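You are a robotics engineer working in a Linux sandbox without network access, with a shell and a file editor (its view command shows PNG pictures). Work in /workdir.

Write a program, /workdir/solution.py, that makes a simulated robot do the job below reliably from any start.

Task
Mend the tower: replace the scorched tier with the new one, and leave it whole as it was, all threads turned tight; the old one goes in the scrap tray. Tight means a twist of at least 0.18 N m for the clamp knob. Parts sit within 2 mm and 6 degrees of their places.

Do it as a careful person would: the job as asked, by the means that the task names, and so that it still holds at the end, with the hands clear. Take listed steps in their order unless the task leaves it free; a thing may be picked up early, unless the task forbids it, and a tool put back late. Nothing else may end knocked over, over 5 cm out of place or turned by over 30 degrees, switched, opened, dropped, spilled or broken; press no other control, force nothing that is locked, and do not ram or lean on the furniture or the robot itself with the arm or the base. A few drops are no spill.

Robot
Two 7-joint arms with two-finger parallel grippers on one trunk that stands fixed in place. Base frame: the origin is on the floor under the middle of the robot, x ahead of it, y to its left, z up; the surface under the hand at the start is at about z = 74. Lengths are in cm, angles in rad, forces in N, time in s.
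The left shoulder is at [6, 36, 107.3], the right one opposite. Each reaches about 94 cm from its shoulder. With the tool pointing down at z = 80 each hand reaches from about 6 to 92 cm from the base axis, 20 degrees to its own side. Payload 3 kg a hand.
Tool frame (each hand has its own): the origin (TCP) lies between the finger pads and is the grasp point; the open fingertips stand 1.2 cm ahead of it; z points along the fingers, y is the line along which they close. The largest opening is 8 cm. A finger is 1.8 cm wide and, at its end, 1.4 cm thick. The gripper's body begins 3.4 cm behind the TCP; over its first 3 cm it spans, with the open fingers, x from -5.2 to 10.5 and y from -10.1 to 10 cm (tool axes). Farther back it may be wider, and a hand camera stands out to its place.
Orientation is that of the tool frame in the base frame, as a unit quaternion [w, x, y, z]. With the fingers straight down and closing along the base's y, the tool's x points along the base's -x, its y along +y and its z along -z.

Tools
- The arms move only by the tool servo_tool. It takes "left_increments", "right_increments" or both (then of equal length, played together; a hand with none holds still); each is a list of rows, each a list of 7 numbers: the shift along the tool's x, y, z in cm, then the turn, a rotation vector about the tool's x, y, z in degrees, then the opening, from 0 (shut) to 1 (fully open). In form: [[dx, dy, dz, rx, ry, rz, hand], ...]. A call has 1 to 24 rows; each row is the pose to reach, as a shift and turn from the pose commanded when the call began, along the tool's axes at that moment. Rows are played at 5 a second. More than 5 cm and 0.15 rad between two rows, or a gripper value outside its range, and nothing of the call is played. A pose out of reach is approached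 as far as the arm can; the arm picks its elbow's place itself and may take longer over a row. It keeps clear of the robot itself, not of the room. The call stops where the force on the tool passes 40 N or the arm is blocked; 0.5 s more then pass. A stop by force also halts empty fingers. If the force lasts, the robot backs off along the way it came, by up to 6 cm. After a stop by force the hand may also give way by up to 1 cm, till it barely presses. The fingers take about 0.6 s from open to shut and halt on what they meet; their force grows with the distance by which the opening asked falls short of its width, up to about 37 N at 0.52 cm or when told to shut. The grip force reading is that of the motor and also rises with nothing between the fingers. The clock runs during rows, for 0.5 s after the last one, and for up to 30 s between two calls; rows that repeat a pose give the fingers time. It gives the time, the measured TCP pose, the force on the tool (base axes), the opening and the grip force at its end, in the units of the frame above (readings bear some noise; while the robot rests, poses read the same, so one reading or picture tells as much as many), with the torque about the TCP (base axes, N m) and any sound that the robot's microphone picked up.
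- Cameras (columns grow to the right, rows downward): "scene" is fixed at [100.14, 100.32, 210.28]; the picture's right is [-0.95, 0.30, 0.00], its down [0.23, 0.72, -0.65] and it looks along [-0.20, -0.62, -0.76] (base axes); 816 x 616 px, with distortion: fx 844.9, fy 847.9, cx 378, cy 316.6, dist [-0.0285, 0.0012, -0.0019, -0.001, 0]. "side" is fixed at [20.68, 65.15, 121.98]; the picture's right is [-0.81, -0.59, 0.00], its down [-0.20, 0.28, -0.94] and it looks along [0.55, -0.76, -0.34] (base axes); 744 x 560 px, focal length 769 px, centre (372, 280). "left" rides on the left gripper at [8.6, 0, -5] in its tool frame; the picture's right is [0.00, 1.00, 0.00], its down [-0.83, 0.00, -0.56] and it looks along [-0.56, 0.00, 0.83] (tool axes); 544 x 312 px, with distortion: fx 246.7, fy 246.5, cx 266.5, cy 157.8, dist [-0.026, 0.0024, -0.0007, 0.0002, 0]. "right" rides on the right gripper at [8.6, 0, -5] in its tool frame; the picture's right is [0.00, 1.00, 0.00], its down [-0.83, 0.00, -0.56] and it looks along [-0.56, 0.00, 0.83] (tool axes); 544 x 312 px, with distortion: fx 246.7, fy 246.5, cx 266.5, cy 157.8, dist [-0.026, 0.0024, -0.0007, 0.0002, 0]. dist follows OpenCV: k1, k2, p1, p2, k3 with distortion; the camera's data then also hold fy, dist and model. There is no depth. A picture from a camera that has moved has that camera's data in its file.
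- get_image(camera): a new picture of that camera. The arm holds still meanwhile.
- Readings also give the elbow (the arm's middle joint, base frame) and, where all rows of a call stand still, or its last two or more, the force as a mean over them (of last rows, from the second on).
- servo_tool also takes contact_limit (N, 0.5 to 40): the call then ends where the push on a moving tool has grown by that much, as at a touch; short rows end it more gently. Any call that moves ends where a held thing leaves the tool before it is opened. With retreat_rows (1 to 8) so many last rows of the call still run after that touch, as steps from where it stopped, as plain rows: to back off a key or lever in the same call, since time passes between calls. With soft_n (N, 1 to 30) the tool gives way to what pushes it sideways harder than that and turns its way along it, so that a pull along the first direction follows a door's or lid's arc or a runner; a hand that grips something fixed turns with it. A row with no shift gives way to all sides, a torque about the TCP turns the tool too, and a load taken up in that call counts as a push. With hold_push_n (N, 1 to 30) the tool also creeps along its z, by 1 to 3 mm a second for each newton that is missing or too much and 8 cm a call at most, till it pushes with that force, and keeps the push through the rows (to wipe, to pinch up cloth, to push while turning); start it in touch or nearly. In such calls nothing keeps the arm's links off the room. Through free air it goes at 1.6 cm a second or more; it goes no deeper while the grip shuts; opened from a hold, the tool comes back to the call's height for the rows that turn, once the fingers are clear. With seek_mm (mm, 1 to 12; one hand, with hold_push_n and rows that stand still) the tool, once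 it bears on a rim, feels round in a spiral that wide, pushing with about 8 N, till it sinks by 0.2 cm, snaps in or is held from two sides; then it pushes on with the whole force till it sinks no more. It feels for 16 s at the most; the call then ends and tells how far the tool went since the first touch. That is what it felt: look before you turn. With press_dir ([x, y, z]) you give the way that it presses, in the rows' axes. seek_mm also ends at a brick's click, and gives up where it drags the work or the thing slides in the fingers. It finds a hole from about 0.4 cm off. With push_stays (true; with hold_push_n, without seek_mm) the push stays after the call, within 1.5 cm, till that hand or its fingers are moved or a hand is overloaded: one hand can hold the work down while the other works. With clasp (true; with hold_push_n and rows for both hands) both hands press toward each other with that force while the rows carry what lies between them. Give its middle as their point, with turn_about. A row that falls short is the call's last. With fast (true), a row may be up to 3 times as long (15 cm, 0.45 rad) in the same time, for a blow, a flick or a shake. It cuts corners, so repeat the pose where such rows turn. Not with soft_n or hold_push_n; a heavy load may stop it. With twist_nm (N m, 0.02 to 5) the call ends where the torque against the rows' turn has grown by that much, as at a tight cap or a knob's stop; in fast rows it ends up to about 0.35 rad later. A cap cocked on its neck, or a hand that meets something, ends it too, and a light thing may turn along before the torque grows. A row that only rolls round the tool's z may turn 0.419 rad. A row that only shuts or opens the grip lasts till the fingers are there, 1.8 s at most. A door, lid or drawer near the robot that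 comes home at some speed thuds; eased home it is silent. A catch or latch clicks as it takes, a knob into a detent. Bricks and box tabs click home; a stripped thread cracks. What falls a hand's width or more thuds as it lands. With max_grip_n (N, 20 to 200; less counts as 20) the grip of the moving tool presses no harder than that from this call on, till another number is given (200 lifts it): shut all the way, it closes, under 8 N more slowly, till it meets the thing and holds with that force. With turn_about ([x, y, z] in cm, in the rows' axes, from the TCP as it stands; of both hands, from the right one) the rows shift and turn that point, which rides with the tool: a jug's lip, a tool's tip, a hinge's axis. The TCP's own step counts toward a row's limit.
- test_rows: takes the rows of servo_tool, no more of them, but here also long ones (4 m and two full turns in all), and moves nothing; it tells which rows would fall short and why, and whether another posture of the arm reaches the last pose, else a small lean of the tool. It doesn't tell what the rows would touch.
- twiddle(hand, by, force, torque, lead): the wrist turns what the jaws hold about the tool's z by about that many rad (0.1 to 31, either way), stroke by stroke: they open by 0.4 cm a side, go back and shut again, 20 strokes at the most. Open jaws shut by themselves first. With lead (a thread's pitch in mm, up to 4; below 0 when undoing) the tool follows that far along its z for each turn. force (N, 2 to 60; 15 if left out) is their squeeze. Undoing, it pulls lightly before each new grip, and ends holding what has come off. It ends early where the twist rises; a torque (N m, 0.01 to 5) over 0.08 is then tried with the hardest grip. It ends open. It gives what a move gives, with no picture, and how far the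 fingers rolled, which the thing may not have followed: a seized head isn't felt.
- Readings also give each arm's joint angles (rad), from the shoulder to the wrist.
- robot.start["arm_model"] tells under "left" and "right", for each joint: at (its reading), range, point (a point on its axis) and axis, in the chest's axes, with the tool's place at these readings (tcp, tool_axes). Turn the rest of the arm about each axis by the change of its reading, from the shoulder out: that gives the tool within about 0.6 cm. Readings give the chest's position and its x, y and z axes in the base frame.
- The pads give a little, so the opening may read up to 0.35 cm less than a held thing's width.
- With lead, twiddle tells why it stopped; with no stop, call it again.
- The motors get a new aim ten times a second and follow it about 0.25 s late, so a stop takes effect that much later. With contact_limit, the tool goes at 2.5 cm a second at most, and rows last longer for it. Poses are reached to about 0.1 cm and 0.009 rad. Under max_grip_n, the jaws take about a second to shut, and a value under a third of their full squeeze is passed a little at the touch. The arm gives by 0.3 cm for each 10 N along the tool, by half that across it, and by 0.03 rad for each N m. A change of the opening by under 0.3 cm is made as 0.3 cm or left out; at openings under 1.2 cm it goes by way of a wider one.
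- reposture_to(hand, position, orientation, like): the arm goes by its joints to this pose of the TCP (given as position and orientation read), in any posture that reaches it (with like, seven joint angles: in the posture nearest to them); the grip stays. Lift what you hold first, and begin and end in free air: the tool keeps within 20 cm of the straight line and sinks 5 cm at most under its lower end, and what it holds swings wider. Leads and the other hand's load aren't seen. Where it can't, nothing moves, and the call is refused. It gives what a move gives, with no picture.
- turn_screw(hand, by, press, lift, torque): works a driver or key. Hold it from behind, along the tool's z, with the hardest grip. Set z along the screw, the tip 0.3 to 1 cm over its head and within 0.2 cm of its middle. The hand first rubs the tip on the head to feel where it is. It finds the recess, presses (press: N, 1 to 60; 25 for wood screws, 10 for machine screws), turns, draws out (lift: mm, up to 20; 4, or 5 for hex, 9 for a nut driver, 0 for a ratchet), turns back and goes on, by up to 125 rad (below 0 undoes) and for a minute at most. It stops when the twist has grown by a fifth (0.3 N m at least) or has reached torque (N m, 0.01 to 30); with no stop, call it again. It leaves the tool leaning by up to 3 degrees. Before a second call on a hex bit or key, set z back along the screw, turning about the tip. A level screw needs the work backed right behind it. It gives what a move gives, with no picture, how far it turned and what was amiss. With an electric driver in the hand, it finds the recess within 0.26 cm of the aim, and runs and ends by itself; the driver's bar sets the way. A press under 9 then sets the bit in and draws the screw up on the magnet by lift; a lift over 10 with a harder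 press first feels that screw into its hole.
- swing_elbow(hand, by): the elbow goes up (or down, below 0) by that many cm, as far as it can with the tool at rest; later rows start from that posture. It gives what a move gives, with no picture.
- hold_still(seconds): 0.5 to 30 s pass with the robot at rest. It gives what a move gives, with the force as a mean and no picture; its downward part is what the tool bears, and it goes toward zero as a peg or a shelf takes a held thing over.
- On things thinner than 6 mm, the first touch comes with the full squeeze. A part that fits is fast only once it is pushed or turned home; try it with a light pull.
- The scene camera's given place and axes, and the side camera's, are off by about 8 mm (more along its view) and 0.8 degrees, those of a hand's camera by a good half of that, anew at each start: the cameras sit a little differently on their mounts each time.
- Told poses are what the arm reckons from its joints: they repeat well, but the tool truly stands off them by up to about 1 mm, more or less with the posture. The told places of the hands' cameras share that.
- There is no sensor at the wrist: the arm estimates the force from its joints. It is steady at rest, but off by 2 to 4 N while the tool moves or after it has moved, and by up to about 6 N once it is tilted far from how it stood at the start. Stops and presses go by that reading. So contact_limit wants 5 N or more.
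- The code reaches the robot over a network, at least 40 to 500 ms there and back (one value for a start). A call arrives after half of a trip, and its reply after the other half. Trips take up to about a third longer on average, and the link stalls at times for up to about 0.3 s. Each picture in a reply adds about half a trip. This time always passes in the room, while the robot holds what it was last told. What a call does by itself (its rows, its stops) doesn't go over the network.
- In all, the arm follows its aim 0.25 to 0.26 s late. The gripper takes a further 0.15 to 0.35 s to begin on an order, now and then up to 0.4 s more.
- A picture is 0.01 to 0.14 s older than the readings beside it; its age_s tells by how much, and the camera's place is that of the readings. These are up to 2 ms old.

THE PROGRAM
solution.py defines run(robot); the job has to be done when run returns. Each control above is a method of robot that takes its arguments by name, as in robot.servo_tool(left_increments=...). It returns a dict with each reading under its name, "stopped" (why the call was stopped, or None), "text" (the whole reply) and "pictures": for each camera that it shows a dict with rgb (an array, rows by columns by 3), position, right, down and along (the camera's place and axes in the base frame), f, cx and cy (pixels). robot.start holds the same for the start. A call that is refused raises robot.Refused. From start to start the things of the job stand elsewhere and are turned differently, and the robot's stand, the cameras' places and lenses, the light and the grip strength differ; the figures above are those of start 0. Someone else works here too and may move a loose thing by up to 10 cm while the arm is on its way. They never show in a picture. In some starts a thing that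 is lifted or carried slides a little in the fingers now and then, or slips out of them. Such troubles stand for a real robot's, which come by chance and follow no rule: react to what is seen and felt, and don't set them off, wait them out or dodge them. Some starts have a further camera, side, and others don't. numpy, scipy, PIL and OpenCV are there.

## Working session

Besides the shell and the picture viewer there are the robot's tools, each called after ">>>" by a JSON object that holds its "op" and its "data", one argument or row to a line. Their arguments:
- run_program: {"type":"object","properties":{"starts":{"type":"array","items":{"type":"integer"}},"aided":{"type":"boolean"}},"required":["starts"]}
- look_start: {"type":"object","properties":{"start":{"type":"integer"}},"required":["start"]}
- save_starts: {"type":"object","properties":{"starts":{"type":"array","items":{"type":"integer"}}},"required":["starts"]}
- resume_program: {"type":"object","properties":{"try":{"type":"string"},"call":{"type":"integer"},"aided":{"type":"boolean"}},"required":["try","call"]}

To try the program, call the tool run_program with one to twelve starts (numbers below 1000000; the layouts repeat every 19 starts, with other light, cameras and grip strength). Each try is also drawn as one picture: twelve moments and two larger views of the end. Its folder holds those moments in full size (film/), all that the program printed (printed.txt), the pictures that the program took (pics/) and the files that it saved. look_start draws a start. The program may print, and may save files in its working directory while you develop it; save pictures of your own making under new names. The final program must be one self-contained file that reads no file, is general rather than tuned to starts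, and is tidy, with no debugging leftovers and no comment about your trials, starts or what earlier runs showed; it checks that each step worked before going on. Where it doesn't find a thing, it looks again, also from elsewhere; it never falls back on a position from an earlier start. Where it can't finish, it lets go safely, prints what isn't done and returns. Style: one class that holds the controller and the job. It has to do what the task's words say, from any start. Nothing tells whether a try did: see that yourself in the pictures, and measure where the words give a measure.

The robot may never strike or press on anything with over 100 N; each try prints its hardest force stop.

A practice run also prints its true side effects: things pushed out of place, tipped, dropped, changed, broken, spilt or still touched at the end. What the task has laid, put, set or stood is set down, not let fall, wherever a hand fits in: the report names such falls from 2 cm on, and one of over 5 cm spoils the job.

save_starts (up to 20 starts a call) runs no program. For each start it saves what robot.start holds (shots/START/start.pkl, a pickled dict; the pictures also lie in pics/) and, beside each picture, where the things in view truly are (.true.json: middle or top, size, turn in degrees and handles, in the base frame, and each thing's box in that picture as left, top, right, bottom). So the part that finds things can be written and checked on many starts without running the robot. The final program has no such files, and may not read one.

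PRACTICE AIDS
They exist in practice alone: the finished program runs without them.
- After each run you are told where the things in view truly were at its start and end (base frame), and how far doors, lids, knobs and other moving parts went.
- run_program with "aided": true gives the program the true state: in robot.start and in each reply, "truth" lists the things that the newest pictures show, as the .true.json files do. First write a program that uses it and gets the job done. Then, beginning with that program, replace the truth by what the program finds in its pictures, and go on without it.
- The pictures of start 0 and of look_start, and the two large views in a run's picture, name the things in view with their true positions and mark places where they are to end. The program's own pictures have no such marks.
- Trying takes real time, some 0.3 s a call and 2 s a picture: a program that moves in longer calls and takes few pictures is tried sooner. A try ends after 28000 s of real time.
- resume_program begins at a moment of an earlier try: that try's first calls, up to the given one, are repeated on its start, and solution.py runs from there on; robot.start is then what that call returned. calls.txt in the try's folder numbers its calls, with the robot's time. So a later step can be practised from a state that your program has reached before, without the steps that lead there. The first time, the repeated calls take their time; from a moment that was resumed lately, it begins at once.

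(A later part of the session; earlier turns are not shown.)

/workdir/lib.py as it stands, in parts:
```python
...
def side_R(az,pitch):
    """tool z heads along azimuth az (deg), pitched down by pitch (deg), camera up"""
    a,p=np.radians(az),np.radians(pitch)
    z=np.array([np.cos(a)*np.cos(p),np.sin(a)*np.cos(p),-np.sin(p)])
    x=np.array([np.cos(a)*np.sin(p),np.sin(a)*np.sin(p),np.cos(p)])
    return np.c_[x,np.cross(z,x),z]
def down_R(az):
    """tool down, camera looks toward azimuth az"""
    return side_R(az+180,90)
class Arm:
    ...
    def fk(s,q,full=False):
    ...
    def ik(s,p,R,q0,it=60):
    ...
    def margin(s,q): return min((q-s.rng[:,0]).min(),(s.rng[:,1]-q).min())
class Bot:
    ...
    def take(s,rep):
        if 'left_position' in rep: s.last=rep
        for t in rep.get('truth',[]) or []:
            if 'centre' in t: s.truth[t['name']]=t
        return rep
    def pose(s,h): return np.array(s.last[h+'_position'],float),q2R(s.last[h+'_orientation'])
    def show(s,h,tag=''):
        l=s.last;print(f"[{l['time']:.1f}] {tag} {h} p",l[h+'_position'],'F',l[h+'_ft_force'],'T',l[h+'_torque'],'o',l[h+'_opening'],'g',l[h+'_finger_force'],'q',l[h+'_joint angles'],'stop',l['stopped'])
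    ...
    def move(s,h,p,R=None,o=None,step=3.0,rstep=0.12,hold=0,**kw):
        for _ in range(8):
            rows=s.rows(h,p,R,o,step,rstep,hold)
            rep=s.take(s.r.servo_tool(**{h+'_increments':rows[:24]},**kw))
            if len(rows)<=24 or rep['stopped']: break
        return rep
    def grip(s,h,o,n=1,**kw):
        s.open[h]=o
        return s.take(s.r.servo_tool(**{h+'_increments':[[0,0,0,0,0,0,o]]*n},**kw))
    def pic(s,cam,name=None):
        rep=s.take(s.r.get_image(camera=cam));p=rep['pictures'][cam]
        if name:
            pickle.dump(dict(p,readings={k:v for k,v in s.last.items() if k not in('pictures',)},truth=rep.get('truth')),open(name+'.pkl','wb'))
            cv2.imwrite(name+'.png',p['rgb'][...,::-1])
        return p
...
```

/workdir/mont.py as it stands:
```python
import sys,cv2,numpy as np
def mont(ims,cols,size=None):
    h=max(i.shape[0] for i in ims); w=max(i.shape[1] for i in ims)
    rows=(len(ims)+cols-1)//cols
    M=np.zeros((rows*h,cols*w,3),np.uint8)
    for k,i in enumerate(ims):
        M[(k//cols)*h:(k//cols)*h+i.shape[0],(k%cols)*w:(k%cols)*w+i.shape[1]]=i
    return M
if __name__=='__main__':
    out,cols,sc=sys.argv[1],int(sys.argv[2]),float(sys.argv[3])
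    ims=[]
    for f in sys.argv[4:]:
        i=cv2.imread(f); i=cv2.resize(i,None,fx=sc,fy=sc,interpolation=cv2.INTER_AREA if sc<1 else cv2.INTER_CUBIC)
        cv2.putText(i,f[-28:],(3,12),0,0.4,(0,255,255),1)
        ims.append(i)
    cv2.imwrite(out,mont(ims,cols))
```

View /workdir/v/a.png

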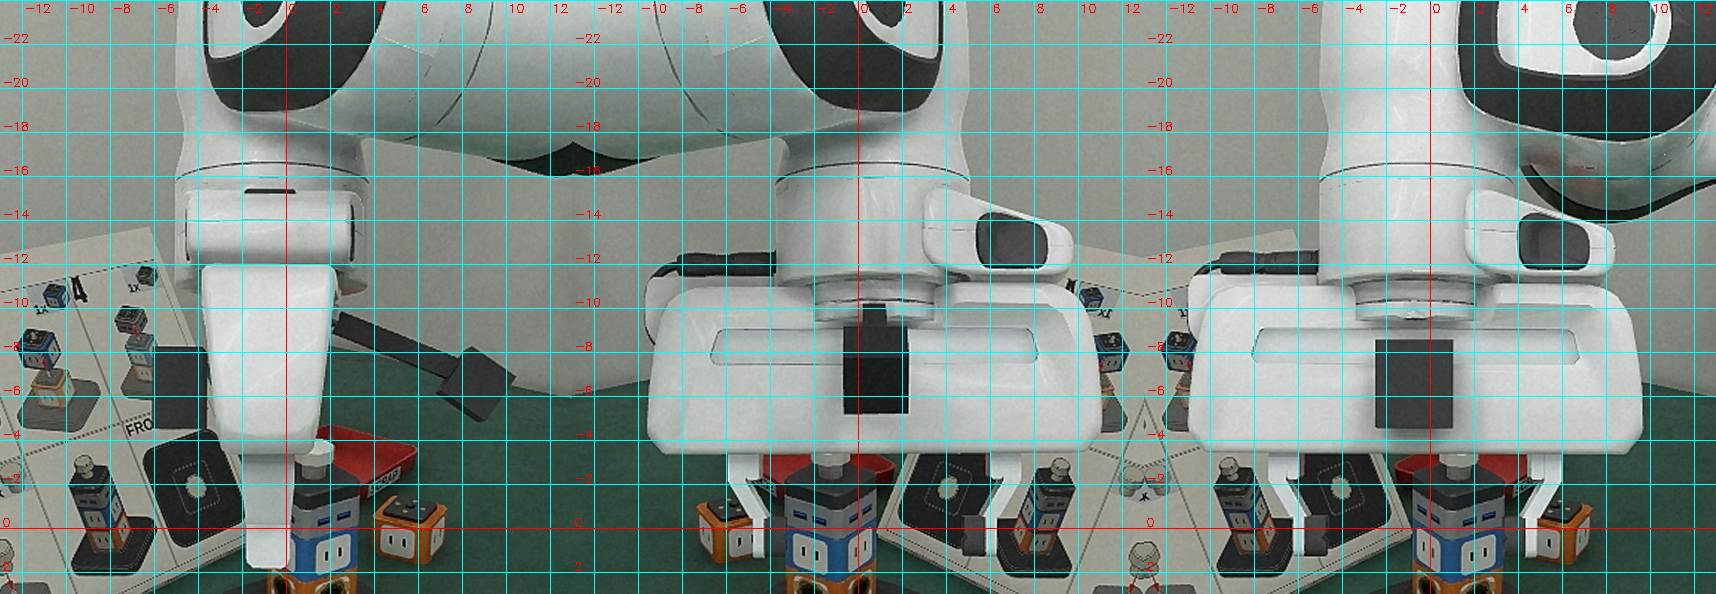

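```bash
cd /workdir; cat > solution.py <<'E'
import sys,os
sys.path.insert(0,'/workdir')
from lib import *
def run(robot):
    b=Bot(robot);h='left'
    t=b.truth['tower foot'];c=np.array(t['centre'][:2]);yaw=t['yaw']
    az=(yaw+45)%90-45
    def tr(*names):
        for n in names: print('   ',b.truth[n])
    b.move(h,[*c,96],down_R(az),o=0.65);b.show(h)
    b.pic(h,'k0')
    b.move(h,[*c,88.9],down_R(az));b.show(h)
    b.pic(h,'k1')
    b.grip(h,0,max_grip_n=20);b.show(h)
    b.pic(h,'k2')
    for i in range(6):
        rep=b.take(robot.twiddle(hand=h,by=-6.28,force=20,lead=-1.5));b.show(h,'tw')
        print([l for l in rep['text'].split('\n') if not l.startswith(('left_','right_','chest'))])
        b.pic('side');tr('clamp knob','tower foot')
        if rep[h+'_finger_force']>5: break
    b.open[h]=0
    p,R=b.pose(h)
    b.move(h,p+[0,0,4]);b.show(h)
    b.pic(h,'k3');b.pic('side','k4');tr('clamp knob','tower foot')
E
```

```text
(no output)
```

>>> {"op": "run_program", "data": {
  "starts": [8],
  "aided": true
}}

```text
start 8: the program ran to its end; ended at 242 s after 21 calls; force stops 0; side effects: none; picture: runs/004_start8/film.png
truly, at the start (base frame, cm): tower foot middle [64.8, 20.1, 81.0], turned -94.0 degrees; new tier middle [64.0, -4.8, 76.0], turned -19.0 degrees; socket tier middle [64.8, 20.1, 81.6], turned -94.0 degrees; charger tier middle [64.8, 20.1, 84.6], turned -94.0 degrees; tower lid middle [64.8, 20.1, 86.2], turned -94.0 degrees; clamp knob middle [64.8, 20.1, 88.1], turned -94.0 degrees; scorched tier middle [64.8, 20.1, 78.0], turned -94.0 degrees; scrap tray top [79.5, -16.0, 74.4], turned -90.0 degrees; scrap tray middle [79.5, -16.0, 75.2], turned -90.0 degrees
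truly, at the end (base frame, cm): tower foot middle [64.7, 20.1, 81.0], turned -94.0 degrees; new tier middle [64.0, -4.8, 76.0], turned -19.0 degrees; socket tier middle [64.7, 20.1, 81.6], turned -94.0 degrees; charger tier middle [64.8, 20.1, 84.6], turned -94.0 degrees; tower lid middle [64.8, 20.1, 86.2], turned -94.0 degrees; clamp knob middle [64.7, 20.1, 88.7], turned -96.0 degrees; scorched tier middle [64.7, 20.1, 78.0], turned -94.0 degrees; scrap tray top [79.5, -16.0, 74.4], turned -90.0 degrees; tower leaflet middle [94.6, 17.3, 87.3], turned -90.0 degrees; scrap tray middle [79.5, -16.0, 75.2], turned -90.0 degrees
ame': 'tower foot', 'centre': [64.7, 20.1, 81.0], 'size': [12.0, 12.0, 14.0], 'yaw': -94.0, 'tilt': 0, 'foot_top_z': [74.0, 88.0]}
[122.7] tw left p [64.7, 20.13, 89.27] F [0.7, -0.4, -0.1] T [-0.03, 0.14, -0.12] o 4.52 g 0.1 q [0.358, 0.412, -0.099, 2.0, 0.08, 0.731, 0.127] stop None
['time: 122.7', 'fingers rolled: -6.283', 'strokes: 4']
    {'name': 'clamp knob', 'centre': [64.7, 20.1, 88.4], 'size': [3.0, 3.0, 2.4], 'yaw': -95.0, 'tilt': 0, 'foot_top_z': [87.2, 89.6]}
    {'name': 'tower foot', 'centre': [64.7, 20.1, 81.0], 'size': [12.0, 12.0, 14.0], 'yaw': -94.0, 'tilt': 0, 'foot_top_z': [74.0, 88.0]}
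[160.8] tw left p [64.71, 20.14, 89.4] F [0.2, -0.4, -0.6] T [-0.11, 0.05, -0.09] o 4.52 g 0.1 q [0.326, 0.408, -0.068, 2.002, 0.07, 0.73, 0.131] stop None
['time: 160.8', 'fingers rolled: -6.283', 'strokes: 4']
    {'name': 'clamp knob', 'centre': [64.7, 20.1, 88.5], 'size': [3.0, 3.0, 2.4], 'yaw': -96.0, 'tilt': 0, 'foot_top_z': [87.3, 89.7]}
    {'name': 'tower foot', 'centre': [64.7, 20.1, 81.0], 'size': [12.0, 12.0, 14.0], 'yaw': -94.0, 'tilt': 0, 'foot_top_z': [74.0, 88.0]}
[200.5] tw left p [64.74, 20.15, 89.53] F [-0.2, 0.2, -0.8] T [-0.1, 0.0, -0.07] o 4.52 g 0.0 q [0.332, 0.407, -0.077, 1.998, 0.084, 0.735, 0.129] stop None
['time: 200.5', 'fingers rolled: -6.283', 'strokes: 4']
    {'name': 'clamp knob', 'centre': [64.7, 20.1, 88.6], 'size': [3.0, 3.0, 2.4], 'yaw': -96.0, 'tilt': 0, 'foot_top_z': [87.4, 89.8]}
    {'name': 'tower foot', 'centre': [64.7, 20.1, 81.0], 'size': [12.0, 12.0, 14.0], 'yaw': -94.0, 'tilt': 0, 'foot_top_z': [74.0, 88.0]}
[238.6] tw left p [64.73, 20.14, 89.63] F [0.2, -0.7, 0.0] T [-0.05, 0.0, 0.12] o 4.52 g 0.0 q [0.297, 0.401, -0.042, 2.004, 0.08, 0.73, 0.124] stop None
['time: 238.6', 'fingers rolled: -6.283', 'strokes: 4']
    {'name': 'clamp knob', 'centre': [64.7, 20.1, 88.7], 'size': [3.0, 3.0, 2.4], 'yaw': -96.0, 'tilt': 0, 'foot_top_z': [87.5, 89.9]}
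    {'name': 'tower foot', 'centre': [64.7, 20.1, 81.0], 'size': [12.0, 12.0, 14.0], 'yaw': -94.0, 'tilt': 0, 'foot_top_z': [74.0, 88.0]}
[240.8]  left p [64.72, 20.16, 93.67] F [-0.7, 0.9, -0.4] T [-0.25, -0.22, -0.01] o 1.53 g 0.1 q [0.297, 0.335, -0.044, 1.988, 0.072, 0.813, 0.133] stop None
    {'name': 'clamp knob', 'centre': [64.7, 20.1, 88.7], 'size': [3.0, 3.0, 2.4], 'yaw': -96.0, 'tilt': 0, 'foot_top_z': [87.5, 89.9]}
    {'name': 'tower foot', 'centre': [64.7, 20.1, 81.0], 'size': [12.0, 12.0, 14.0], 'yaw': -94.0, 'tilt': 0, 'foot_top_z': [74.0, 88.0]}
```

```bash
cd /workdir; cat runs/004_start8/printed.txt
```

```text
[2.5]  left p [64.8, 20.08, 95.99] F [-0.8, 0.8, -0.7] T [-0.12, -0.03, -0.02] o 5.2 g 0.1 q [0.136, 0.309, 0.136, 1.96, -0.052, 0.876, 0.23] stop None
[4.2]  left p [64.81, 20.07, 88.94] F [-0.6, -0.7, -0.3] T [-0.06, 0.0, 0.01] o 5.2 g 0.1 q [0.143, 0.422, 0.126, 1.993, -0.073, 0.73, 0.244] stop None
[6.8]  left p [64.79, 20.15, 88.93] F [0.2, -0.2, -0.3] T [-0.08, 0.04, 0.02] o 2.92 g 19.2 q [0.143, 0.422, 0.124, 1.995, -0.075, 0.728, 0.244] stop None
[44.5] tw left p [64.79, 20.12, 89.03] F [0.7, -1.1, 0.1] T [-0.09, 0.2, -0.05] o 4.52 g 0.0 q [0.372, 0.419, -0.112, 1.995, 0.07, 0.731, 0.141] stop None
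['time: 44.5', 'fingers rolled: -6.283', 'strokes: 4']
    {'name': 'clamp knob', 'centre': [64.8, 20.1, 88.2], 'size': [3.0, 3.0, 2.4], 'yaw': -95.0, 'tilt': 0, 'foot_top_z': [87.0, 89.4]}
    {'name': 'tower foot', 'centre': [64.8, 20.1, 81.0], 'size': [12.0, 12.0, 14.0], 'yaw': -94.0, 'tilt': 0, 'foot_top_z': [74.0, 88.0]}
[82.9] tw left p [64.74, 20.15, 89.14] F [-0.5, 0.1, 0.0] T [-0.11, 0.0, -0.08] o 4.52 g 0.0 q [0.368, 0.417, -0.11, 1.995, 0.077, 0.735, 0.136] stop None
['time: 82.9', 'fingers rolled: -6.283', 'strokes: 4']
    {'name': 'clamp knob', 'centre': [64.7, 20.1, 88.3], 'size': [3.0, 3.0, 2.4], 'yaw': -95.0, 'tilt': 0, 'foot_top_z': [87.1, 89.5]}
    {'name': 'tower foot', 'centre': [64.7, 20.1, 81.0], 'size': [12.0, 12.0, 14.0], 'yaw': -94.0, 'tilt': 0, 'foot_top_z': [74.0, 88.0]}
[122.7] tw left p [64.7, 20.13, 89.27] F [0.7, -0.4, -0.1] T [-0.03, 0.14, -0.12] o 4.52 g 0.1 q [0.358, 0.412, -0.099, 2.0, 0.08, 0.731, 0.127] stop None
['time: 122.7', 'fingers rolled: -6.283', 'strokes: 4']
    {'name': 'clamp knob', 'centre': [64.7, 20.1, 88.4], 'size': [3.0, 3.0, 2.4], 'yaw': -95.0, 'tilt': 0, 'foot_top_z': [87.2, 89.6]}
    {'name': 'tower foot', 'centre': [64.7, 20.1, 81.0], 'size': [12.0, 12.0, 14.0], 'yaw': -94.0, 'tilt': 0, 'foot_top_z': [74.0, 88.0]}
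[160.8] tw left p [64.71, 20.14, 89.4] F [0.2, -0.4, -0.6] T [-0.11, 0.05, -0.09] o 4.52 g 0.1 q [0.326, 0.408, -0.068, 2.002, 0.07, 0.73, 0.131] stop None
['time: 160.8', 'fingers rolled: -6.283', 'strokes: 4']
    {'name': 'clamp knob', 'centre': [64.7, 20.1, 88.5], 'size': [3.0, 3.0, 2.4], 'yaw': -96.0, 'tilt': 0, 'foot_top_z': [87.3, 89.7]}
    {'name': 'tower foot', 'centre': [64.7, 20.1, 81.0], 'size': [12.0, 12.0, 14.0], 'yaw': -94.0, 'tilt': 0, 'foot_top_z': [74.0, 88.0]}
[200.5] tw left p [64.74, 20.15, 89.53] F [-0.2, 0.2, -0.8] T [-0.1, 0.0, -0.07] o 4.52 g 0.0 q [0.332, 0.407, -0.077, 1.998, 0.084, 0.735, 0.129] stop None
['time: 200.5', 'fingers rolled: -6.283', 'strokes: 4']
    {'name': 'clamp knob', 'centre': [64.7, 20.1, 88.6], 'size': [3.0, 3.0, 2.4], 'yaw': -96.0, 'tilt': 0, 'foot_top_z': [87.4, 89.8]}
    {'name': 'tower foot', 'centre': [64.7, 20.1, 81.0], 'size': [12.0, 12.0, 14.0], 'yaw': -94.0, 'tilt': 0, 'foot_top_z': [74.0, 88.0]}
[238.6] tw left p [64.73, 20.14, 89.63] F [0.2, -0.7, 0.0] T [-0.05, 0.0, 0.12] o 4.52 g 0.0 q [0.297, 0.401, -0.042, 2.004, 0.08, 0.73, 0.124] stop None
['time: 238.6', 'fingers rolled: -6.283', 'strokes: 4']
    {'name': 'clamp knob', 'centre': [64.7, 20.1, 88.7], 'size': [3.0, 3.0, 2.4], 'yaw': -96.0, 'tilt': 0, 'foot_top_z': [87.5, 89.9]}
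    {'name': 'tower foot', 'centre': [64.7, 20.1, 81.0], 'size': [12.0, 12.0, 14.0], 'yaw': -94.0, 'tilt': 0, 'foot_top_z': [74.0, 88.0]}
[240.8]  left p [64.72, 20.16, 93.67] F [-0.7, 0.9, -0.4] T [-0.25, -0.22, -0.01] o 1.53 g 0.1 q [0.297, 0.335, -0.044, 1.988, 0.072, 0.813, 0.133] stop None
    {'name': 'clamp knob', 'centre': [64.7, 20.1, 88.7], 'size': [3.0, 3.0, 2.4], 'yaw': -96.0, 'tilt': 0, 'foot_top_z': [87.5, 89.9]}
    {'name': 'tower foot', 'centre': [64.7, 20.1, 81.0], 'size': [12.0, 12.0, 14.0], 'yaw': -94.0, 'tilt': 0, 'foot_top_z': [74.0, 88.0]}
```

```bash
cd /workdir; ls -la --time-style=full-iso runs/004_start8/ | awk '{print $7,$9}'; python3 mont.py v/a.png 2 1.6 runs/004_start8/k{0,1,2,3}.png
```

```text
 
21:04:57.673639993 .
20:55:25.777619090 ..
00:00:00.000000000 calls.txt
21:04:57.665639992 film
00:00:00.000000000 film.png
20:55:29.883307907 k0.pkl
20:55:29.889619240 k0.png
20:55:31.870774498 k1.pkl
20:55:31.877619313 k1.png
20:55:36.681619489 k2.pkl
20:55:36.685619489 k2.png
21:04:41.204794375 k3.pkl
21:04:41.209639391 k3.png
21:04:42.411550743 k4.pkl
21:04:42.425639435 k4.png
21:04:42.395779274 pics
21:04:42.425639435 printed.txt
20:55:25.782391351 solution.py
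```

View /workdir/v/a.png

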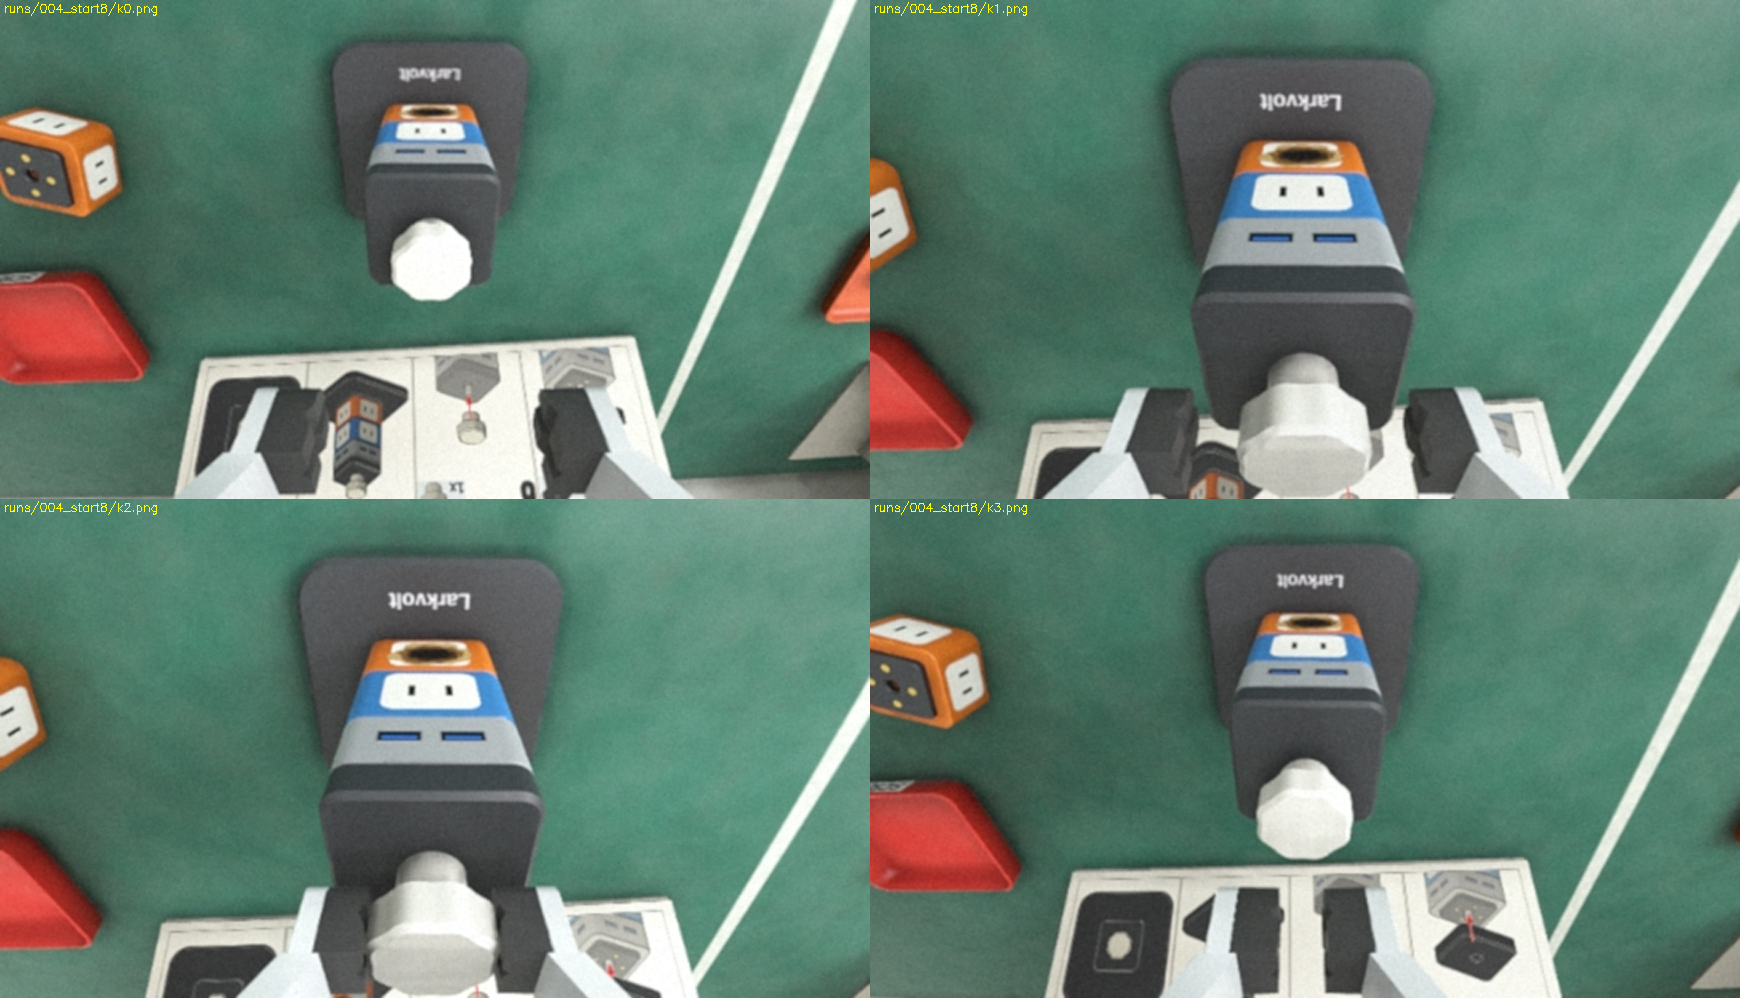

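```bash
cd /workdir; cat > layouts.py <<'E'
import pickle,json,glob,numpy as np
def truth(s):
    seen={}
    for f in glob.glob(f'/workdir/shots/{s}/pics/*.true.json'):
        for t in json.load(open(f))['things']:
            if 'centre' in t: seen[t['name']]=t
    return seen
def start(s): return pickle.load(open(f'/workdir/shots/{s}/start.pkl','rb'))
E
cat > reach.py <<'E'
from lib import *
from layouts import *
d=start(0)
arms={h:Arm(d['arm_model'][h],np.array(d['chest position'])) for h in('left','right')}
rng=np.random.default_rng(0)
def best(h,p,R):
    a=arms[h];out=None
    for k in range(6):
        q0=np.array([rng.uniform(-1,1.2),rng.uniform(0,1.2),rng.uniform(-1,1),1.5,rng.uniform(-1.5,1.5),1.5,rng.uniform(-3.3,1.5)])
        q,e=a.ik(p,R,q0,40)
        if e<0.2:
            _,_,P,_=a.fk(q,True)
            m=a.margin(q)
            if P[3,2]>95 and P[4,2]>82 and(out is None or m>out[0]): out=(m,q,P)
    return out
for h in arms:
  for xy in([55,0],[55,12],[65,0],[65,20],[75,14],[82,13],[65,-17],[79,-24],[45,2]):
    s=''
    for az in range(-150,151,30):
        o=best(h,np.array([*xy,78.5]),side_R(az,32))
        s+=f'{az}:{o[0]:.2f} ' if o else f'{az}:---- '
    print(h,xy,s)
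E
time python3 reach.py
```

```text
left [55, 0] -150:0.72 -120:0.93 -90:1.00 -60:0.40 -30:---- 0:0.75 30:1.01 60:0.83 90:0.62 120:---- 150:---- 
left [55, 12] -150:0.84 -120:0.99 -90:0.87 -60:0.65 -30:---- 0:0.42 30:0.82 60:1.04 90:0.88 120:0.72 150:0.61 
left [65, 0] -150:---- -120:0.69 -90:0.88 -60:0.69 -30:0.02 0:0.80 30:0.87 60:0.67 90:---- 120:---- 150:---- 
left [65, 20] -150:0.53 -120:0.79 -90:0.96 -60:0.96 -30:0.17 0:0.18 30:1.00 60:0.96 90:0.79 120:0.52 150:---- 
left [75, 14] -150:---- -120:0.31 -90:0.73 -60:---- -30:0.24 0:0.39 30:0.85 60:0.68 90:---- 120:---- 150:---- 
left [82, 13] -150:---- -120:---- -90:0.43 -60:0.68 -30:0.45 0:0.57 30:0.67 60:0.38 90:---- 120:---- 150:---- 
left [65, -17] -150:---- -120:0.36 -90:0.67 -60:0.65 -30:0.41 0:0.67 30:0.47 60:---- 90:---- 120:---- 150:---- 
left [79, -24] -150:---- -120:---- -90:---- -60:---- -30:---- 0:---- 30:---- 60:---- 90:---- 120:---- 150:---- 
left [45, 2] -150:0.98 -120:0.90 -90:0.74 -60:0.21 -30:0.01 0:0.72 30:0.84 60:1.00 90:0.86 120:0.75 150:0.73 
right [55, 0] -150:---- -120:---- -90:0.62 -60:0.86 -30:1.02 0:0.80 30:---- 60:0.40 90:1.01 120:0.93 150:0.73 
right [55, 12] -150:---- -120:---- -90:---- -60:0.53 -30:0.81 0:0.93 30:0.23 60:0.27 90:0.91 120:0.80 150:0.52 
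right [65, 0] -150:---- -120:---- -90:---- -60:0.67 -30:0.87 0:0.69 30:0.01 60:0.69 90:0.88 120:0.69 150:---- 
right [65, 20] -150:---- -120:---- -90:---- -60:---- -30:0.28 0:0.62 30:0.57 60:0.59 90:0.60 120:---- 150:---- 
right [75, 14] -150:---- -120:---- -90:---- -60:---- -30:---- 0:0.49 30:0.40 60:0.48 90:0.35 120:---- 150:---- 
right [82, 13] -150:---- -120:---- -90:---- -60:---- -30:---- 0:---- 30:---- 60:---- 90:---- 120:---- 150:---- 
right [65, -17] -150:---- -120:0.42 -90:0.75 -60:0.93 -30:1.02 0:0.25 30:0.11 60:1.00 90:0.97 120:0.79 150:0.51 
right [79, -24] -150:---- -120:---- -90:---- -60:0.70 -30:0.83 0:0.20 30:0.53 60:0.80 90:0.60 120:---- 150:---- 
right [45, 2] -150:0.62 -120:0.64 -90:0.76 -60:0.94 -30:0.95 0:0.79 30:0.11 60:0.15 90:0.78 120:0.96 150:0.94 
real	0m9.599s
user	0m9.479s
sys	0m0.082s
```

>>> {"op": "save_starts", "data": {
  "starts": [19,20,21,22,23,24,25,26,27,28,29,30,31,32,33,34,35,36,37]
}}

```text
shots/19: start.pkl, pics/000_scene.true.json, pics/000_right.true.json, pics/000_left.true.json, pics/000_side.true.json
shots/20: start.pkl, pics/000_scene.true.json, pics/000_right.true.json, pics/000_left.true.json, pics/000_side.true.json
shots/21: start.pkl, pics/000_scene.true.json, pics/000_right.true.json, pics/000_left.true.json, pics/000_side.true.json
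shots/22: start.pkl, pics/000_scene.true.json, pics/000_right.true.json, pics/000_left.true.json, pics/000_side.true.json
shots/23: start.pkl, pics/000_scene.true.json, pics/000_right.true.json, pics/000_left.true.json, pics/000_side.true.json
shots/24: start.pkl, pics/000_scene.true.json, pics/000_right.true.json, pics/000_left.true.json, pics/000_side.true.json
shots/25: start.pkl, pics/000_scene.true.json, pics/000_right.true.json, pics/000_left.true.json, pics/000_side.true.json
shots/26: start.pkl, pics/000_scene.true.json, pics/000_right.true.json, pics/000_left.true.json, pics/000_side.true.json
shots/27: start.pkl, pics/000_scene.true.json, pics/000_right.true.json, pics/000_left.true.json, pics/000_side.true.json
shots/28: start.pkl, pics/000_scene.true.json, pics/000_right.true.json, pics/000_left.true.json, pics/000_side.true.json
shots/29: start.pkl, pics/000_scene.true.json, pics/000_right.true.json, pics/000_left.true.json, pics/000_side.true.json
shots/30: start.pkl, pics/000_scene.true.json, pics/000_right.true.json, pics/000_left.true.json, pics/000_side.true.json
shots/31: start.pkl, pics/000_scene.true.json, pics/000_right.true.json, pics/000_left.true.json, pics/000_side.true.json
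shots/32: start.pkl, pics/000_scene.true.json, pics/000_right.true.json, pics/000_left.true.json, pics/000_side.true.json
shots/33: start.pkl, pics/000_scene.true.json, pics/000_right.true.json, pics/000_left.true.json, pics/000_side.true.json
shots/34: start.pkl, pics/000_scene.true.json, pics/000_right.true.json, pics/000_left.true.json, pics/000_side.true.json
shots/35: start.pkl, pics/000_scene.true.json, pics/000_right.true.json, pics/000_left.true.json, pics/000_side.true.json
shots/36: start.pkl, pics/000_scene.true.json, pics/000_right.true.json, pics/000_left.true.json, pics/000_side.true.json
shots/37: start.pkl, pics/000_scene.true.json, pics/000_right.true.json, pics/000_left.true.json, pics/000_side.true.json
```

```bash
cd /workdir; python3 -c "
from layouts import *
for s in range(19):
  for k in (s,s+19):
    t=truth(k);d=start(k)
    print(k,[(t[n]['centre'][:2],t[n]['yaw']) if n in t else None for n in('tower foot','new tier','scrap tray','tower leaflet')],d['left_position'],'side' in d['pictures'],d['pictures']['left']['f'])
"
```

```text
0 [([65.0, -0.9], -110.0), ([65.5, -17.1], 8.0), ([79.5, -26.0], -90.0), None] [53.12, 15.33, 111.58] True 246.7
19 [([65.0, -0.9], -110.0), ([65.5, -17.1], 8.0), ([79.5, -26.0], -90.0), ([88.6, 8.9], -96.0)] [57.2, 15.74, 111.82] True 246.7
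1 [([67.6, 8.6], -92.0), ([79.7, 0.1], 109.0), ([73.5, -18.2], -21.0), None] [59.08, 23.5, 102.56] True 246.7
20 [([67.6, 8.6], -92.0), ([79.7, 0.1], 109.0), ([73.5, -18.2], -21.0), None] [64.63, 24.99, 108.55] True 246.7
2 [([67.3, 11.0], -87.0), ([76.2, -3.9], 36.0), ([79.5, -21.0], -90.0), None] [59.45, 30.94, 109.94] True 246.7
21 [([67.3, 11.0], -87.0), ([76.2, -3.9], 36.0), ([79.5, -21.0], -90.0), None] [56.9, 23.16, 106.52] True 246.7
3 [([55.1, 0.6], -121.0), ([49.8, -16.3], -125.0), ([69.5, -26.0], -90.0), None] [50.11, 20.44, 113.08] True 246.7
22 [([55.1, 0.6], -121.0), ([49.8, -16.3], -125.0), ([69.5, -26.0], -90.0), None] [49.7, 18.26, 111.34] True 246.7
4 [([69.7, 9.9], -157.0), ([74.9, -2.7], -80.0), ([79.5, -21.0], -90.0), None] [57.83, 31.32, 106.64] True 246.7
23 [([69.7, 9.9], -157.0), ([74.9, -2.7], -80.0), ([79.5, -21.0], -90.0), None] [60.09, 24.24, 106.76] True 246.7
5 [([65.4, 2.2], -102.0), ([62.5, -11.3], -139.0), ([79.5, -16.0], -90.0), None] [46.14, 23.01, 103.08] True 246.7
24 [([65.4, 2.2], -102.0), ([62.5, -11.3], -139.0), None, None] [56.12, 24.19, 108.13] True 246.7
6 [([54.5, 11.4], -70.0), ([70.6, 5.9], 92.0), ([74.5, -16.0], -90.0), ([88.7, 15.3], -86.0)] [55.15, 25.99, 102.56] True 246.7
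25 [([54.5, 11.4], -70.0), ([70.6, 5.9], 92.0), ([74.5, -16.0], -90.0), None] [52.14, 33.29, 110.57] True 246.7
7 [([66.2, 12.4], -168.0), ([69.2, -17.7], 173.0), ([81.8, -11.9], 83.0), None] [55.79, 24.52, 105.38] True 246.7
26 [([66.2, 12.4], -168.0), ([69.2, -17.7], 173.0), ([81.8, -11.9], 83.0), None] [54.71, 27.71, 104.65] True 246.7
8 [([64.8, 20.1], -94.0), ([64.0, -4.8], -19.0), ([79.5, -16.0], -90.0), None] [50.26, 33.33, 111.43] True 246.7
27 [([64.8, 20.1], -94.0), ([64.0, -4.8], -19.0), ([79.5, -16.0], -90.0), ([94.6, 17.3], -90.0)] [57.14, 32.2, 103.48] True 246.7
9 [([57.7, 13.4], -129.0), ([43.0, 2.7], 171.0), ([65.0, -13.5], -130.0), None] [52.34, 36.68, 102.51] True 246.7
28 [([57.7, 13.4], -129.0), ([43.0, 2.7], 171.0), ([65.0, -13.5], -130.0), None] [47.01, 31.14, 106.73] True 246.7
10 [([63.2, 11.1], -49.0), ([62.4, -8.9], -133.0), ([74.5, -16.0], -90.0), ([93.0, 0.0], -89.0)] [62.12, 26.53, 111.74] True 246.7
29 [([63.2, 11.1], -49.0), ([62.4, -8.9], -133.0), ([74.5, -16.0], -90.0), None] [48.98, 25.34, 108.03] True 246.7
11 [([62.6, 11.9], -77.0), ([70.8, -2.4], -94.0), ([79.5, -16.0], -90.0), None] [51.38, 33.15, 104.79] True 246.7
30 [([62.6, 11.9], -77.0), ([70.8, -2.4], -94.0), ([79.5, -16.0], -90.0), None] [59.61, 32.86, 110.6] True 246.7
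12 [([74.7, 14.0], -101.0), ([57.2, 0.5], -101.0), ([82.0, -5.8], 2.0), None] [51.86, 26.45, 109.69] True 246.7
31 [([74.7, 14.0], -101.0), ([57.2, 0.5], -101.0), ([82.0, -5.8], 2.0), None] [55.96, 27.21, 107.64] True 246.7
13 [([82.1, 12.8], -5.0), ([67.3, 9.3], -107.0), ([63.0, -6.5], 159.0), None] [45.42, 31.71, 103.61] True 246.7
32 [([82.1, 12.8], -5.0), ([67.3, 9.3], -107.0), ([63.0, -6.5], 159.0), None] [53.93, 36.82, 102.92] True 246.7
14 [([61.2, 14.1], -126.0), ([57.4, -9.1], 48.0), ([69.5, -16.0], -90.0), ([88.0, 5.7], -90.0)] [47.69, 32.34, 104.74] True 246.7
33 [([61.2, 14.1], -126.0), ([57.4, -9.1], 48.0), ([69.5, -16.0], -90.0), None] [56.95, 38.38, 105.75] True 246.7
15 [([69.6, 17.2], -50.0), ([63.0, 4.0], 84.0), ([74.5, -16.0], -90.0), ([95.4, -1.1], -96.0)] [52.6, 29.22, 102.39] True 246.7
34 [([69.6, 17.2], -50.0), ([63.0, 4.0], 84.0), ([74.5, -16.0], -90.0), ([95.4, -1.1], -96.0)] [52.81, 33.56, 112.73] True 246.7
16 [([72.1, 7.1], -56.0), ([65.2, -15.4], 15.0), ([79.5, -21.0], -90.0), None] [56.45, 21.6, 108.81] True 246.7
35 [([72.1, 7.1], -56.0), ([65.2, -15.4], 15.0), None, None] [47.85, 19.25, 109.17] True 246.7
17 [([67.9, 4.8], -18.0), ([53.8, -6.1], 161.0), None, ([98.1, 8.0], -93.0)] [66.41, 21.12, 106.69] True 246.7
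36 [([67.9, 4.8], -18.0), ([53.8, -6.1], 161.0), ([79.5, -26.0], -90.0), None] [51.06, 22.08, 111.24] True 246.7
18 [([65.2, 3.6], -151.0), ([77.5, -21.3], -98.0), ([83.8, -6.0], 177.0), None] [63.57, 26.63, 108.98] True 246.7
37 [([65.2, 3.6], -151.0), ([77.5, -21.3], -98.0), None, None] [60.4, 30.56, 108.43] True 246.7
```

```bash
cd /workdir; cat > solution.py <<'E'
import sys,os
sys.path.insert(0,'/workdir')
from lib import *
def run(robot):
    b=Bot(robot);h='left';T0=time.time()
    t=b.truth['tower foot'];c=np.array(t['centre'][:2]);yaw=t['yaw']
    az=(yaw+45)%90-45
    def tr(*names):
        print('    %.0f'%(time.time()-T0),[(n,b.truth[n]['centre'],b.truth[n]['yaw'],b.truth[n]['tilt']) for n in names])
    b.move(h,[*c,96],down_R(az-72),o=0.55);b.show(h)
    b.move(h,[*c,88.9]);b.show(h)
    A=252;n=11
    for i in range(11):
        dz=-0.07
        rows=[[0,0,0,0,0,0,0.31]]+[[0,0,dz*k/n,0,0,-A*k/n,0.31] for k in range(1,n+1)]+[[0,0,dz,0,0,-A,0.48]]+[[0,0,dz,0,0,-A*(n-k)/n,0.48] for k in range(1,n+1)]
        rep=b.take(robot.servo_tool(left_increments=rows));b.show(h,'st')
        tr('clamp knob','tower foot')
    b.pic(h,'k2')
    for i in range(1):
        rep=b.take(robot.twiddle(hand=h,by=-28,force=20,lead=-1.0));b.show(h,'tw')
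        print([l for l in rep['text'].split('\n') if not l.startswith(('left_','right_','chest'))])
        tr('clamp knob','tower foot')
    b.pic(h,'k3');b.pic('side','k4');tr('clamp knob','tower foot')
E
```

```text
(no output)
```

>>> {"op": "run_program", "data": {
  "starts": [8],
  "aided": true
}}

```text
start 8: the program ran to its end; ended at 98 s after 17 calls; force stops 0; side effects: none; picture: runs/006_start8/film.png
truly, at the start (base frame, cm): tower foot middle [64.8, 20.1, 81.0], turned -94.0 degrees; new tier middle [64.0, -4.8, 76.0], turned -19.0 degrees; socket tier middle [64.8, 20.1, 81.6], turned -94.0 degrees; charger tier middle [64.8, 20.1, 84.6], turned -94.0 degrees; tower lid middle [64.8, 20.1, 86.2], turned -94.0 degrees; clamp knob middle [64.8, 20.1, 88.1], turned -94.0 degrees; scorched tier middle [64.8, 20.1, 78.0], turned -94.0 degrees; scrap tray top [79.5, -16.0, 74.4], turned -90.0 degrees; scrap tray middle [79.5, -16.0, 75.2], turned -90.0 degrees
truly, at the end (base frame, cm): tower foot middle [64.8, 20.1, 81.0], turned -93.0 degrees; new tier middle [64.0, -4.8, 76.0], turned -19.0 degrees; socket tier middle [64.9, 20.1, 81.6], turned -93.0 degrees; charger tier middle [64.9, 20.1, 84.6], turned -93.0 degrees; tower lid middle [64.9, 20.1, 86.2], turned -93.0 degrees; clamp knob middle [64.8, 20.1, 88.4], turned -73.0 degrees; scorched tier middle [64.9, 20.1, 78.0], turned -93.0 degrees; scrap tray top [79.5, -16.0, 74.4], turned -90.0 degrees; tower leaflet middle [94.6, 17.3, 87.3], turned -90.0 degrees; scrap tray middle [79.5, -16.0, 75.2], turned -90.0 degrees; thin pin middle [67.0, 61.0, 77.7], turned -90.0 degrees; clamp ring middle [78.5, 58.8, 75.0], turned -90.0 degrees
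r foot', [64.8, 20.0, 81.1], -93.0, 0)]
[13.3] st left p [64.75, 20.08, 88.96] F [-3.2, 4.8, 0.4] T [-0.26, 0.1, -0.07] o 2.89 g 23.2 q [1.422, 1.468, -1.56, 1.89, 1.475, 1.524, 2.073] stop None
    45 [('clamp knob', [64.8, 20.0, 88.2], 127.0, 0), ('tower foot', [64.8, 20.0, 81.1], -93.0, 0)]
[14.4] st left p [64.75, 20.08, 88.96] F [-3.1, 4.9, 0.3] T [-0.29, 0.1, -0.13] o 2.89 g 23.6 q [1.422, 1.468, -1.56, 1.89, 1.475, 1.524, 2.073] stop None
    51 [('clamp knob', [64.8, 20.0, 88.2], 127.0, 0), ('tower foot', [64.8, 20.0, 81.1], -93.0, 0)]
[15.6] st left p [64.75, 20.08, 88.96] F [-3.2, 4.8, 0.4] T [-0.28, 0.13, -0.1] o 2.89 g 23.0 q [1.422, 1.468, -1.56, 1.89, 1.475, 1.524, 2.073] stop None
    57 [('clamp knob', [64.8, 20.0, 88.2], 127.0, 0), ('tower foot', [64.8, 20.0, 81.1], -93.0, 0)]
[16.7] st left p [64.76, 20.08, 88.96] F [-2.9, 4.8, 0.4] T [-0.27, 0.11, -0.11] o 2.89 g 24.0 q [1.422, 1.468, -1.56, 1.89, 1.475, 1.524, 2.073] stop None
    63 [('clamp knob', [64.8, 20.0, 88.2], 127.0, 0), ('tower foot', [64.8, 20.0, 81.1], -93.0, 0)]
[17.9] st left p [64.76, 20.08, 88.96] F [-2.9, 4.8, 0.3] T [-0.27, 0.12, -0.09] o 2.89 g 23.4 q [1.422, 1.468, -1.56, 1.89, 1.475, 1.524, 2.073] stop None
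    69 [('clamp knob', [64.8, 20.0, 88.2], 127.0, 0), ('tower foot', [64.8, 20.0, 81.1], -93.0, 0)]
[19.1] st left p [64.76, 20.08, 88.96] F [-2.7, 4.8, 0.4] T [-0.28, 0.11, -0.08] o 2.89 g 23.6 q [1.422, 1.468, -1.56, 1.89, 1.475, 1.524, 2.073] stop None
    75 [('clamp knob', [64.8, 20.0, 88.2], 127.0, 0), ('tower foot', [64.8, 20.0, 81.1], -93.0, 0)]
[20.2] st left p [64.76, 20.08, 88.96] F [-2.6, 4.9, 0.4] T [-0.28, 0.12, -0.11] o 2.89 g 24.1 q [1.422, 1.468, -1.56, 1.89, 1.475, 1.524, 2.073] stop None
    81 [('clamp knob', [64.8, 20.0, 88.2], 127.0, 0), ('tower foot', [64.8, 20.0, 81.1], -93.0, 0)]
[21.4] st left p [64.77, 20.08, 88.96] F [-2.2, 4.6, 0.4] T [-0.28, 0.1, -0.08] o 2.89 g 23.9 q [1.422, 1.468, -1.56, 1.89, 1.475, 1.524, 2.073] stop None
    86 [('clamp knob', [64.8, 20.0, 88.2], 127.0, 0), ('tower foot', [64.8, 20.0, 81.1], -93.0, 0)]
[97.2] tw left p [64.85, 20.07, 89.14] F [1.1, -0.2, -1.8] T [-0.12, 0.09, -0.17] o 4.51 g 0.0 q [1.084, 0.625, -0.883, 1.962, 0.648, 0.855, 2.044] stop None
['time: 97.2', 'fingers rolled: -15.359', 'strokes: 6']
    300 [('clamp knob', [64.8, 20.1, 88.4], -73.0, 0), ('tower foot', [64.8, 20.1, 81.0], -93.0, 0)]
    302 [('clamp knob', [64.8, 20.1, 88.4], -73.0, 0), ('tower foot', [64.8, 20.1, 81.0], -93.0, 0)]
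```

```bash
cd /workdir; head -14 runs/005_start8/printed.txt
```

```text
head: cannot open 'runs/005_start8/printed.txt' for reading: No such file or directory
```

```bash
cd /workdir; cat > solution.py <<'E'
import sys,os
sys.path.insert(0,'/workdir')
from lib import *
def run(robot):
    b=Bot(robot);h='left';T0=time.time()
    t=b.truth['tower foot'];c=np.array(t['centre'][:2]);yaw=t['yaw']
    def tr(*names):
        l=b.last
        print('%.0f/%.0f'%(l['time'],time.time()-T0),l[h+'_position'],l[h+'_ft_force'],l[h+'_opening'],l[h+'_joint angles'][::6],l['stopped'],[(b.truth[n]['centre'],b.truth[n]['yaw'],b.truth[n]['tilt']) for n in names])
    b.move(h,[*c,96],down_R(-90),o=0.55)
    b.move(h,[*c,92],down_R(yaw-72),o=0.55)
    b.move(h,[*c,88.9]);tr()
    A=252;n=11
    for i in range(11):
        dz=-0.07
        rows=[[0,0,0,0,0,0,0.31]]+[[0,0,dz*k/n,0,0,-A*k/n,0.31] for k in range(1,n+1)]+[[0,0,dz,0,0,-A,0.48]]+[[0,0,dz,0,0,-A*(n-k)/n,0.48] for k in range(1,n+1)]
        rep=b.take(robot.servo_tool(left_increments=rows))
        tr('clamp knob','tower foot')
        if rep[h+'_opening']<3.3: print(rep['text']);return
    b.pic(h,'k2')
    for i in range(1):
        rep=b.take(robot.twiddle(hand=h,by=-28,force=20,lead=-1.0))
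        print([l for l in rep['text'].split('\n') if not l.startswith(('left_','right_','chest'))])
        tr('clamp knob','tower foot')
    b.pic(h,'k3');b.pic('side','k4')
E
```

```text
(no output)
```

>>> {"op": "run_program", "data": {
  "starts": [8],
  "aided": true
}}

```text
start 8: the program ran to its end; ended at 89 s after 18 calls; force stops 0; side effects: tw knob is still touched; picture: runs/007_start8/film.png
truly, at the start (base frame, cm): tower foot middle [64.8, 20.1, 81.0], turned -94.0 degrees; new tier middle [64.0, -4.8, 76.0], turned -19.0 degrees; socket tier middle [64.8, 20.1, 81.6], turned -94.0 degrees; charger tier middle [64.8, 20.1, 84.6], turned -94.0 degrees; tower lid middle [64.8, 20.1, 86.2], turned -94.0 degrees; clamp knob middle [64.8, 20.1, 88.1], turned -94.0 degrees; scorched tier middle [64.8, 20.1, 78.0], turned -94.0 degrees; scrap tray top [79.5, -16.0, 74.4], turned -90.0 degrees; scrap tray middle [79.5, -16.0, 75.2], turned -90.0 degrees
truly, at the end (base frame, cm): tower foot middle [64.8, 20.1, 81.0], turned -94.0 degrees; new tier middle [64.0, -4.8, 76.0], turned -19.0 degrees; socket tier middle [64.7, 20.1, 81.6], turned -94.0 degrees; charger tier middle [64.7, 20.1, 84.6], turned -94.0 degrees; tower lid middle [64.7, 20.1, 86.2], turned -94.0 degrees; clamp knob middle [64.7, 20.1, 89.2], turned 78.0 degrees; scorched tier middle [64.7, 20.1, 78.0], turned -94.0 degrees; scrap tray top [79.5, -16.0, 74.4], turned -90.0 degrees; tower leaflet middle [94.6, 17.3, 87.3], turned -90.0 degrees; scrap tray middle [79.5, -16.0, 75.2], turned -90.0 degrees; clamp ring middle [78.5, 58.8, 75.0], turned -90.0 degrees
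8/7 [64.83, 20.11, 88.92] [1.2, 0.0, 1.4] 4.4 [-0.014, -2.513] None []
14/24 [64.83, 20.17, 89.0] [-0.6, -0.5, -0.7] 3.89 [-0.007, -2.522] None [([64.8, 20.1, 88.2], 158.0, 0), ([64.8, 20.1, 81.0], -94.0, 0)]
20/42 [64.79, 20.12, 89.04] [0.3, 0.2, -0.7] 3.91 [-0.003, -2.531] None [([64.7, 20.1, 88.3], 48.0, 0), ([64.7, 20.1, 81.0], -94.0, 0)]
27/60 [64.82, 20.13, 89.1] [1.2, -0.7, -1.2] 3.88 [-0.023, -2.527] None [([64.7, 20.1, 88.3], -60.0, 0), ([64.7, 20.1, 81.0], -94.0, 0)]
33/79 [64.82, 20.08, 89.19] [0.2, -1.8, -0.2] 3.88 [-0.005, -2.522] None [([64.7, 20.1, 88.4], -168.0, 0), ([64.7, 20.1, 81.0], -94.0, 0)]
39/91 [64.82, 20.13, 89.25] [0.8, -0.5, 0.1] 3.89 [-0.002, -2.525] None [([64.7, 20.1, 88.5], 84.0, 0), ([64.7, 20.1, 81.0], -94.0, 0)]
45/103 [64.8, 20.12, 89.33] [-0.2, 0.6, 0.3] 3.89 [0.007, -2.531] None [([64.8, 20.1, 88.5], -24.0, 0), ([64.8, 20.1, 81.0], -94.0, 0)]
52/115 [64.85, 20.1, 89.32] [0.9, -0.6, -0.9] 3.88 [-0.019, -2.527] None [([64.8, 20.1, 88.6], -131.0, 0), ([64.8, 20.1, 81.0], -94.0, 0)]
58/127 [64.84, 20.15, 89.5] [-0.4, 0.2, -0.6] 3.89 [-0.01, -2.527] None [([64.8, 20.1, 88.7], 121.0, 0), ([64.8, 20.1, 81.0], -94.0, 0)]
64/140 [64.82, 20.11, 89.56] [-0.8, 0.0, -0.6] 3.91 [-0.023, -2.52] None [([64.8, 20.2, 88.7], 13.0, 0), ([64.8, 20.1, 81.0], -94.0, 0)]
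71/154 [64.85, 20.16, 89.63] [-0.2, -0.6, -1.0] 3.91 [-0.012, -2.531] None [([64.8, 20.1, 88.7], -94.0, 0), ([64.8, 20.1, 81.0], -94.0, 0)]
77/167 [64.82, 20.1, 89.72] [-1.5, -0.2, 0.1] 3.91 [-0.003, -2.529] None [([64.8, 20.2, 88.7], 158.0, 0), ([64.8, 20.1, 81.0], -94.0, 0)]
['time: 87.8', 'fingers rolled: -4.887', 'strokes: 2', 'stopped: it has come off its thread and is still held']
88/196 [64.72, 20.14, 90.21] [-0.5, -0.3, -3.2] 2.92 [0.71, 2.065] it has come off its thread and is still held [([64.7, 20.1, 89.2], 78.0, 0), ([64.8, 20.1, 81.0], -94.0, 0)]
```

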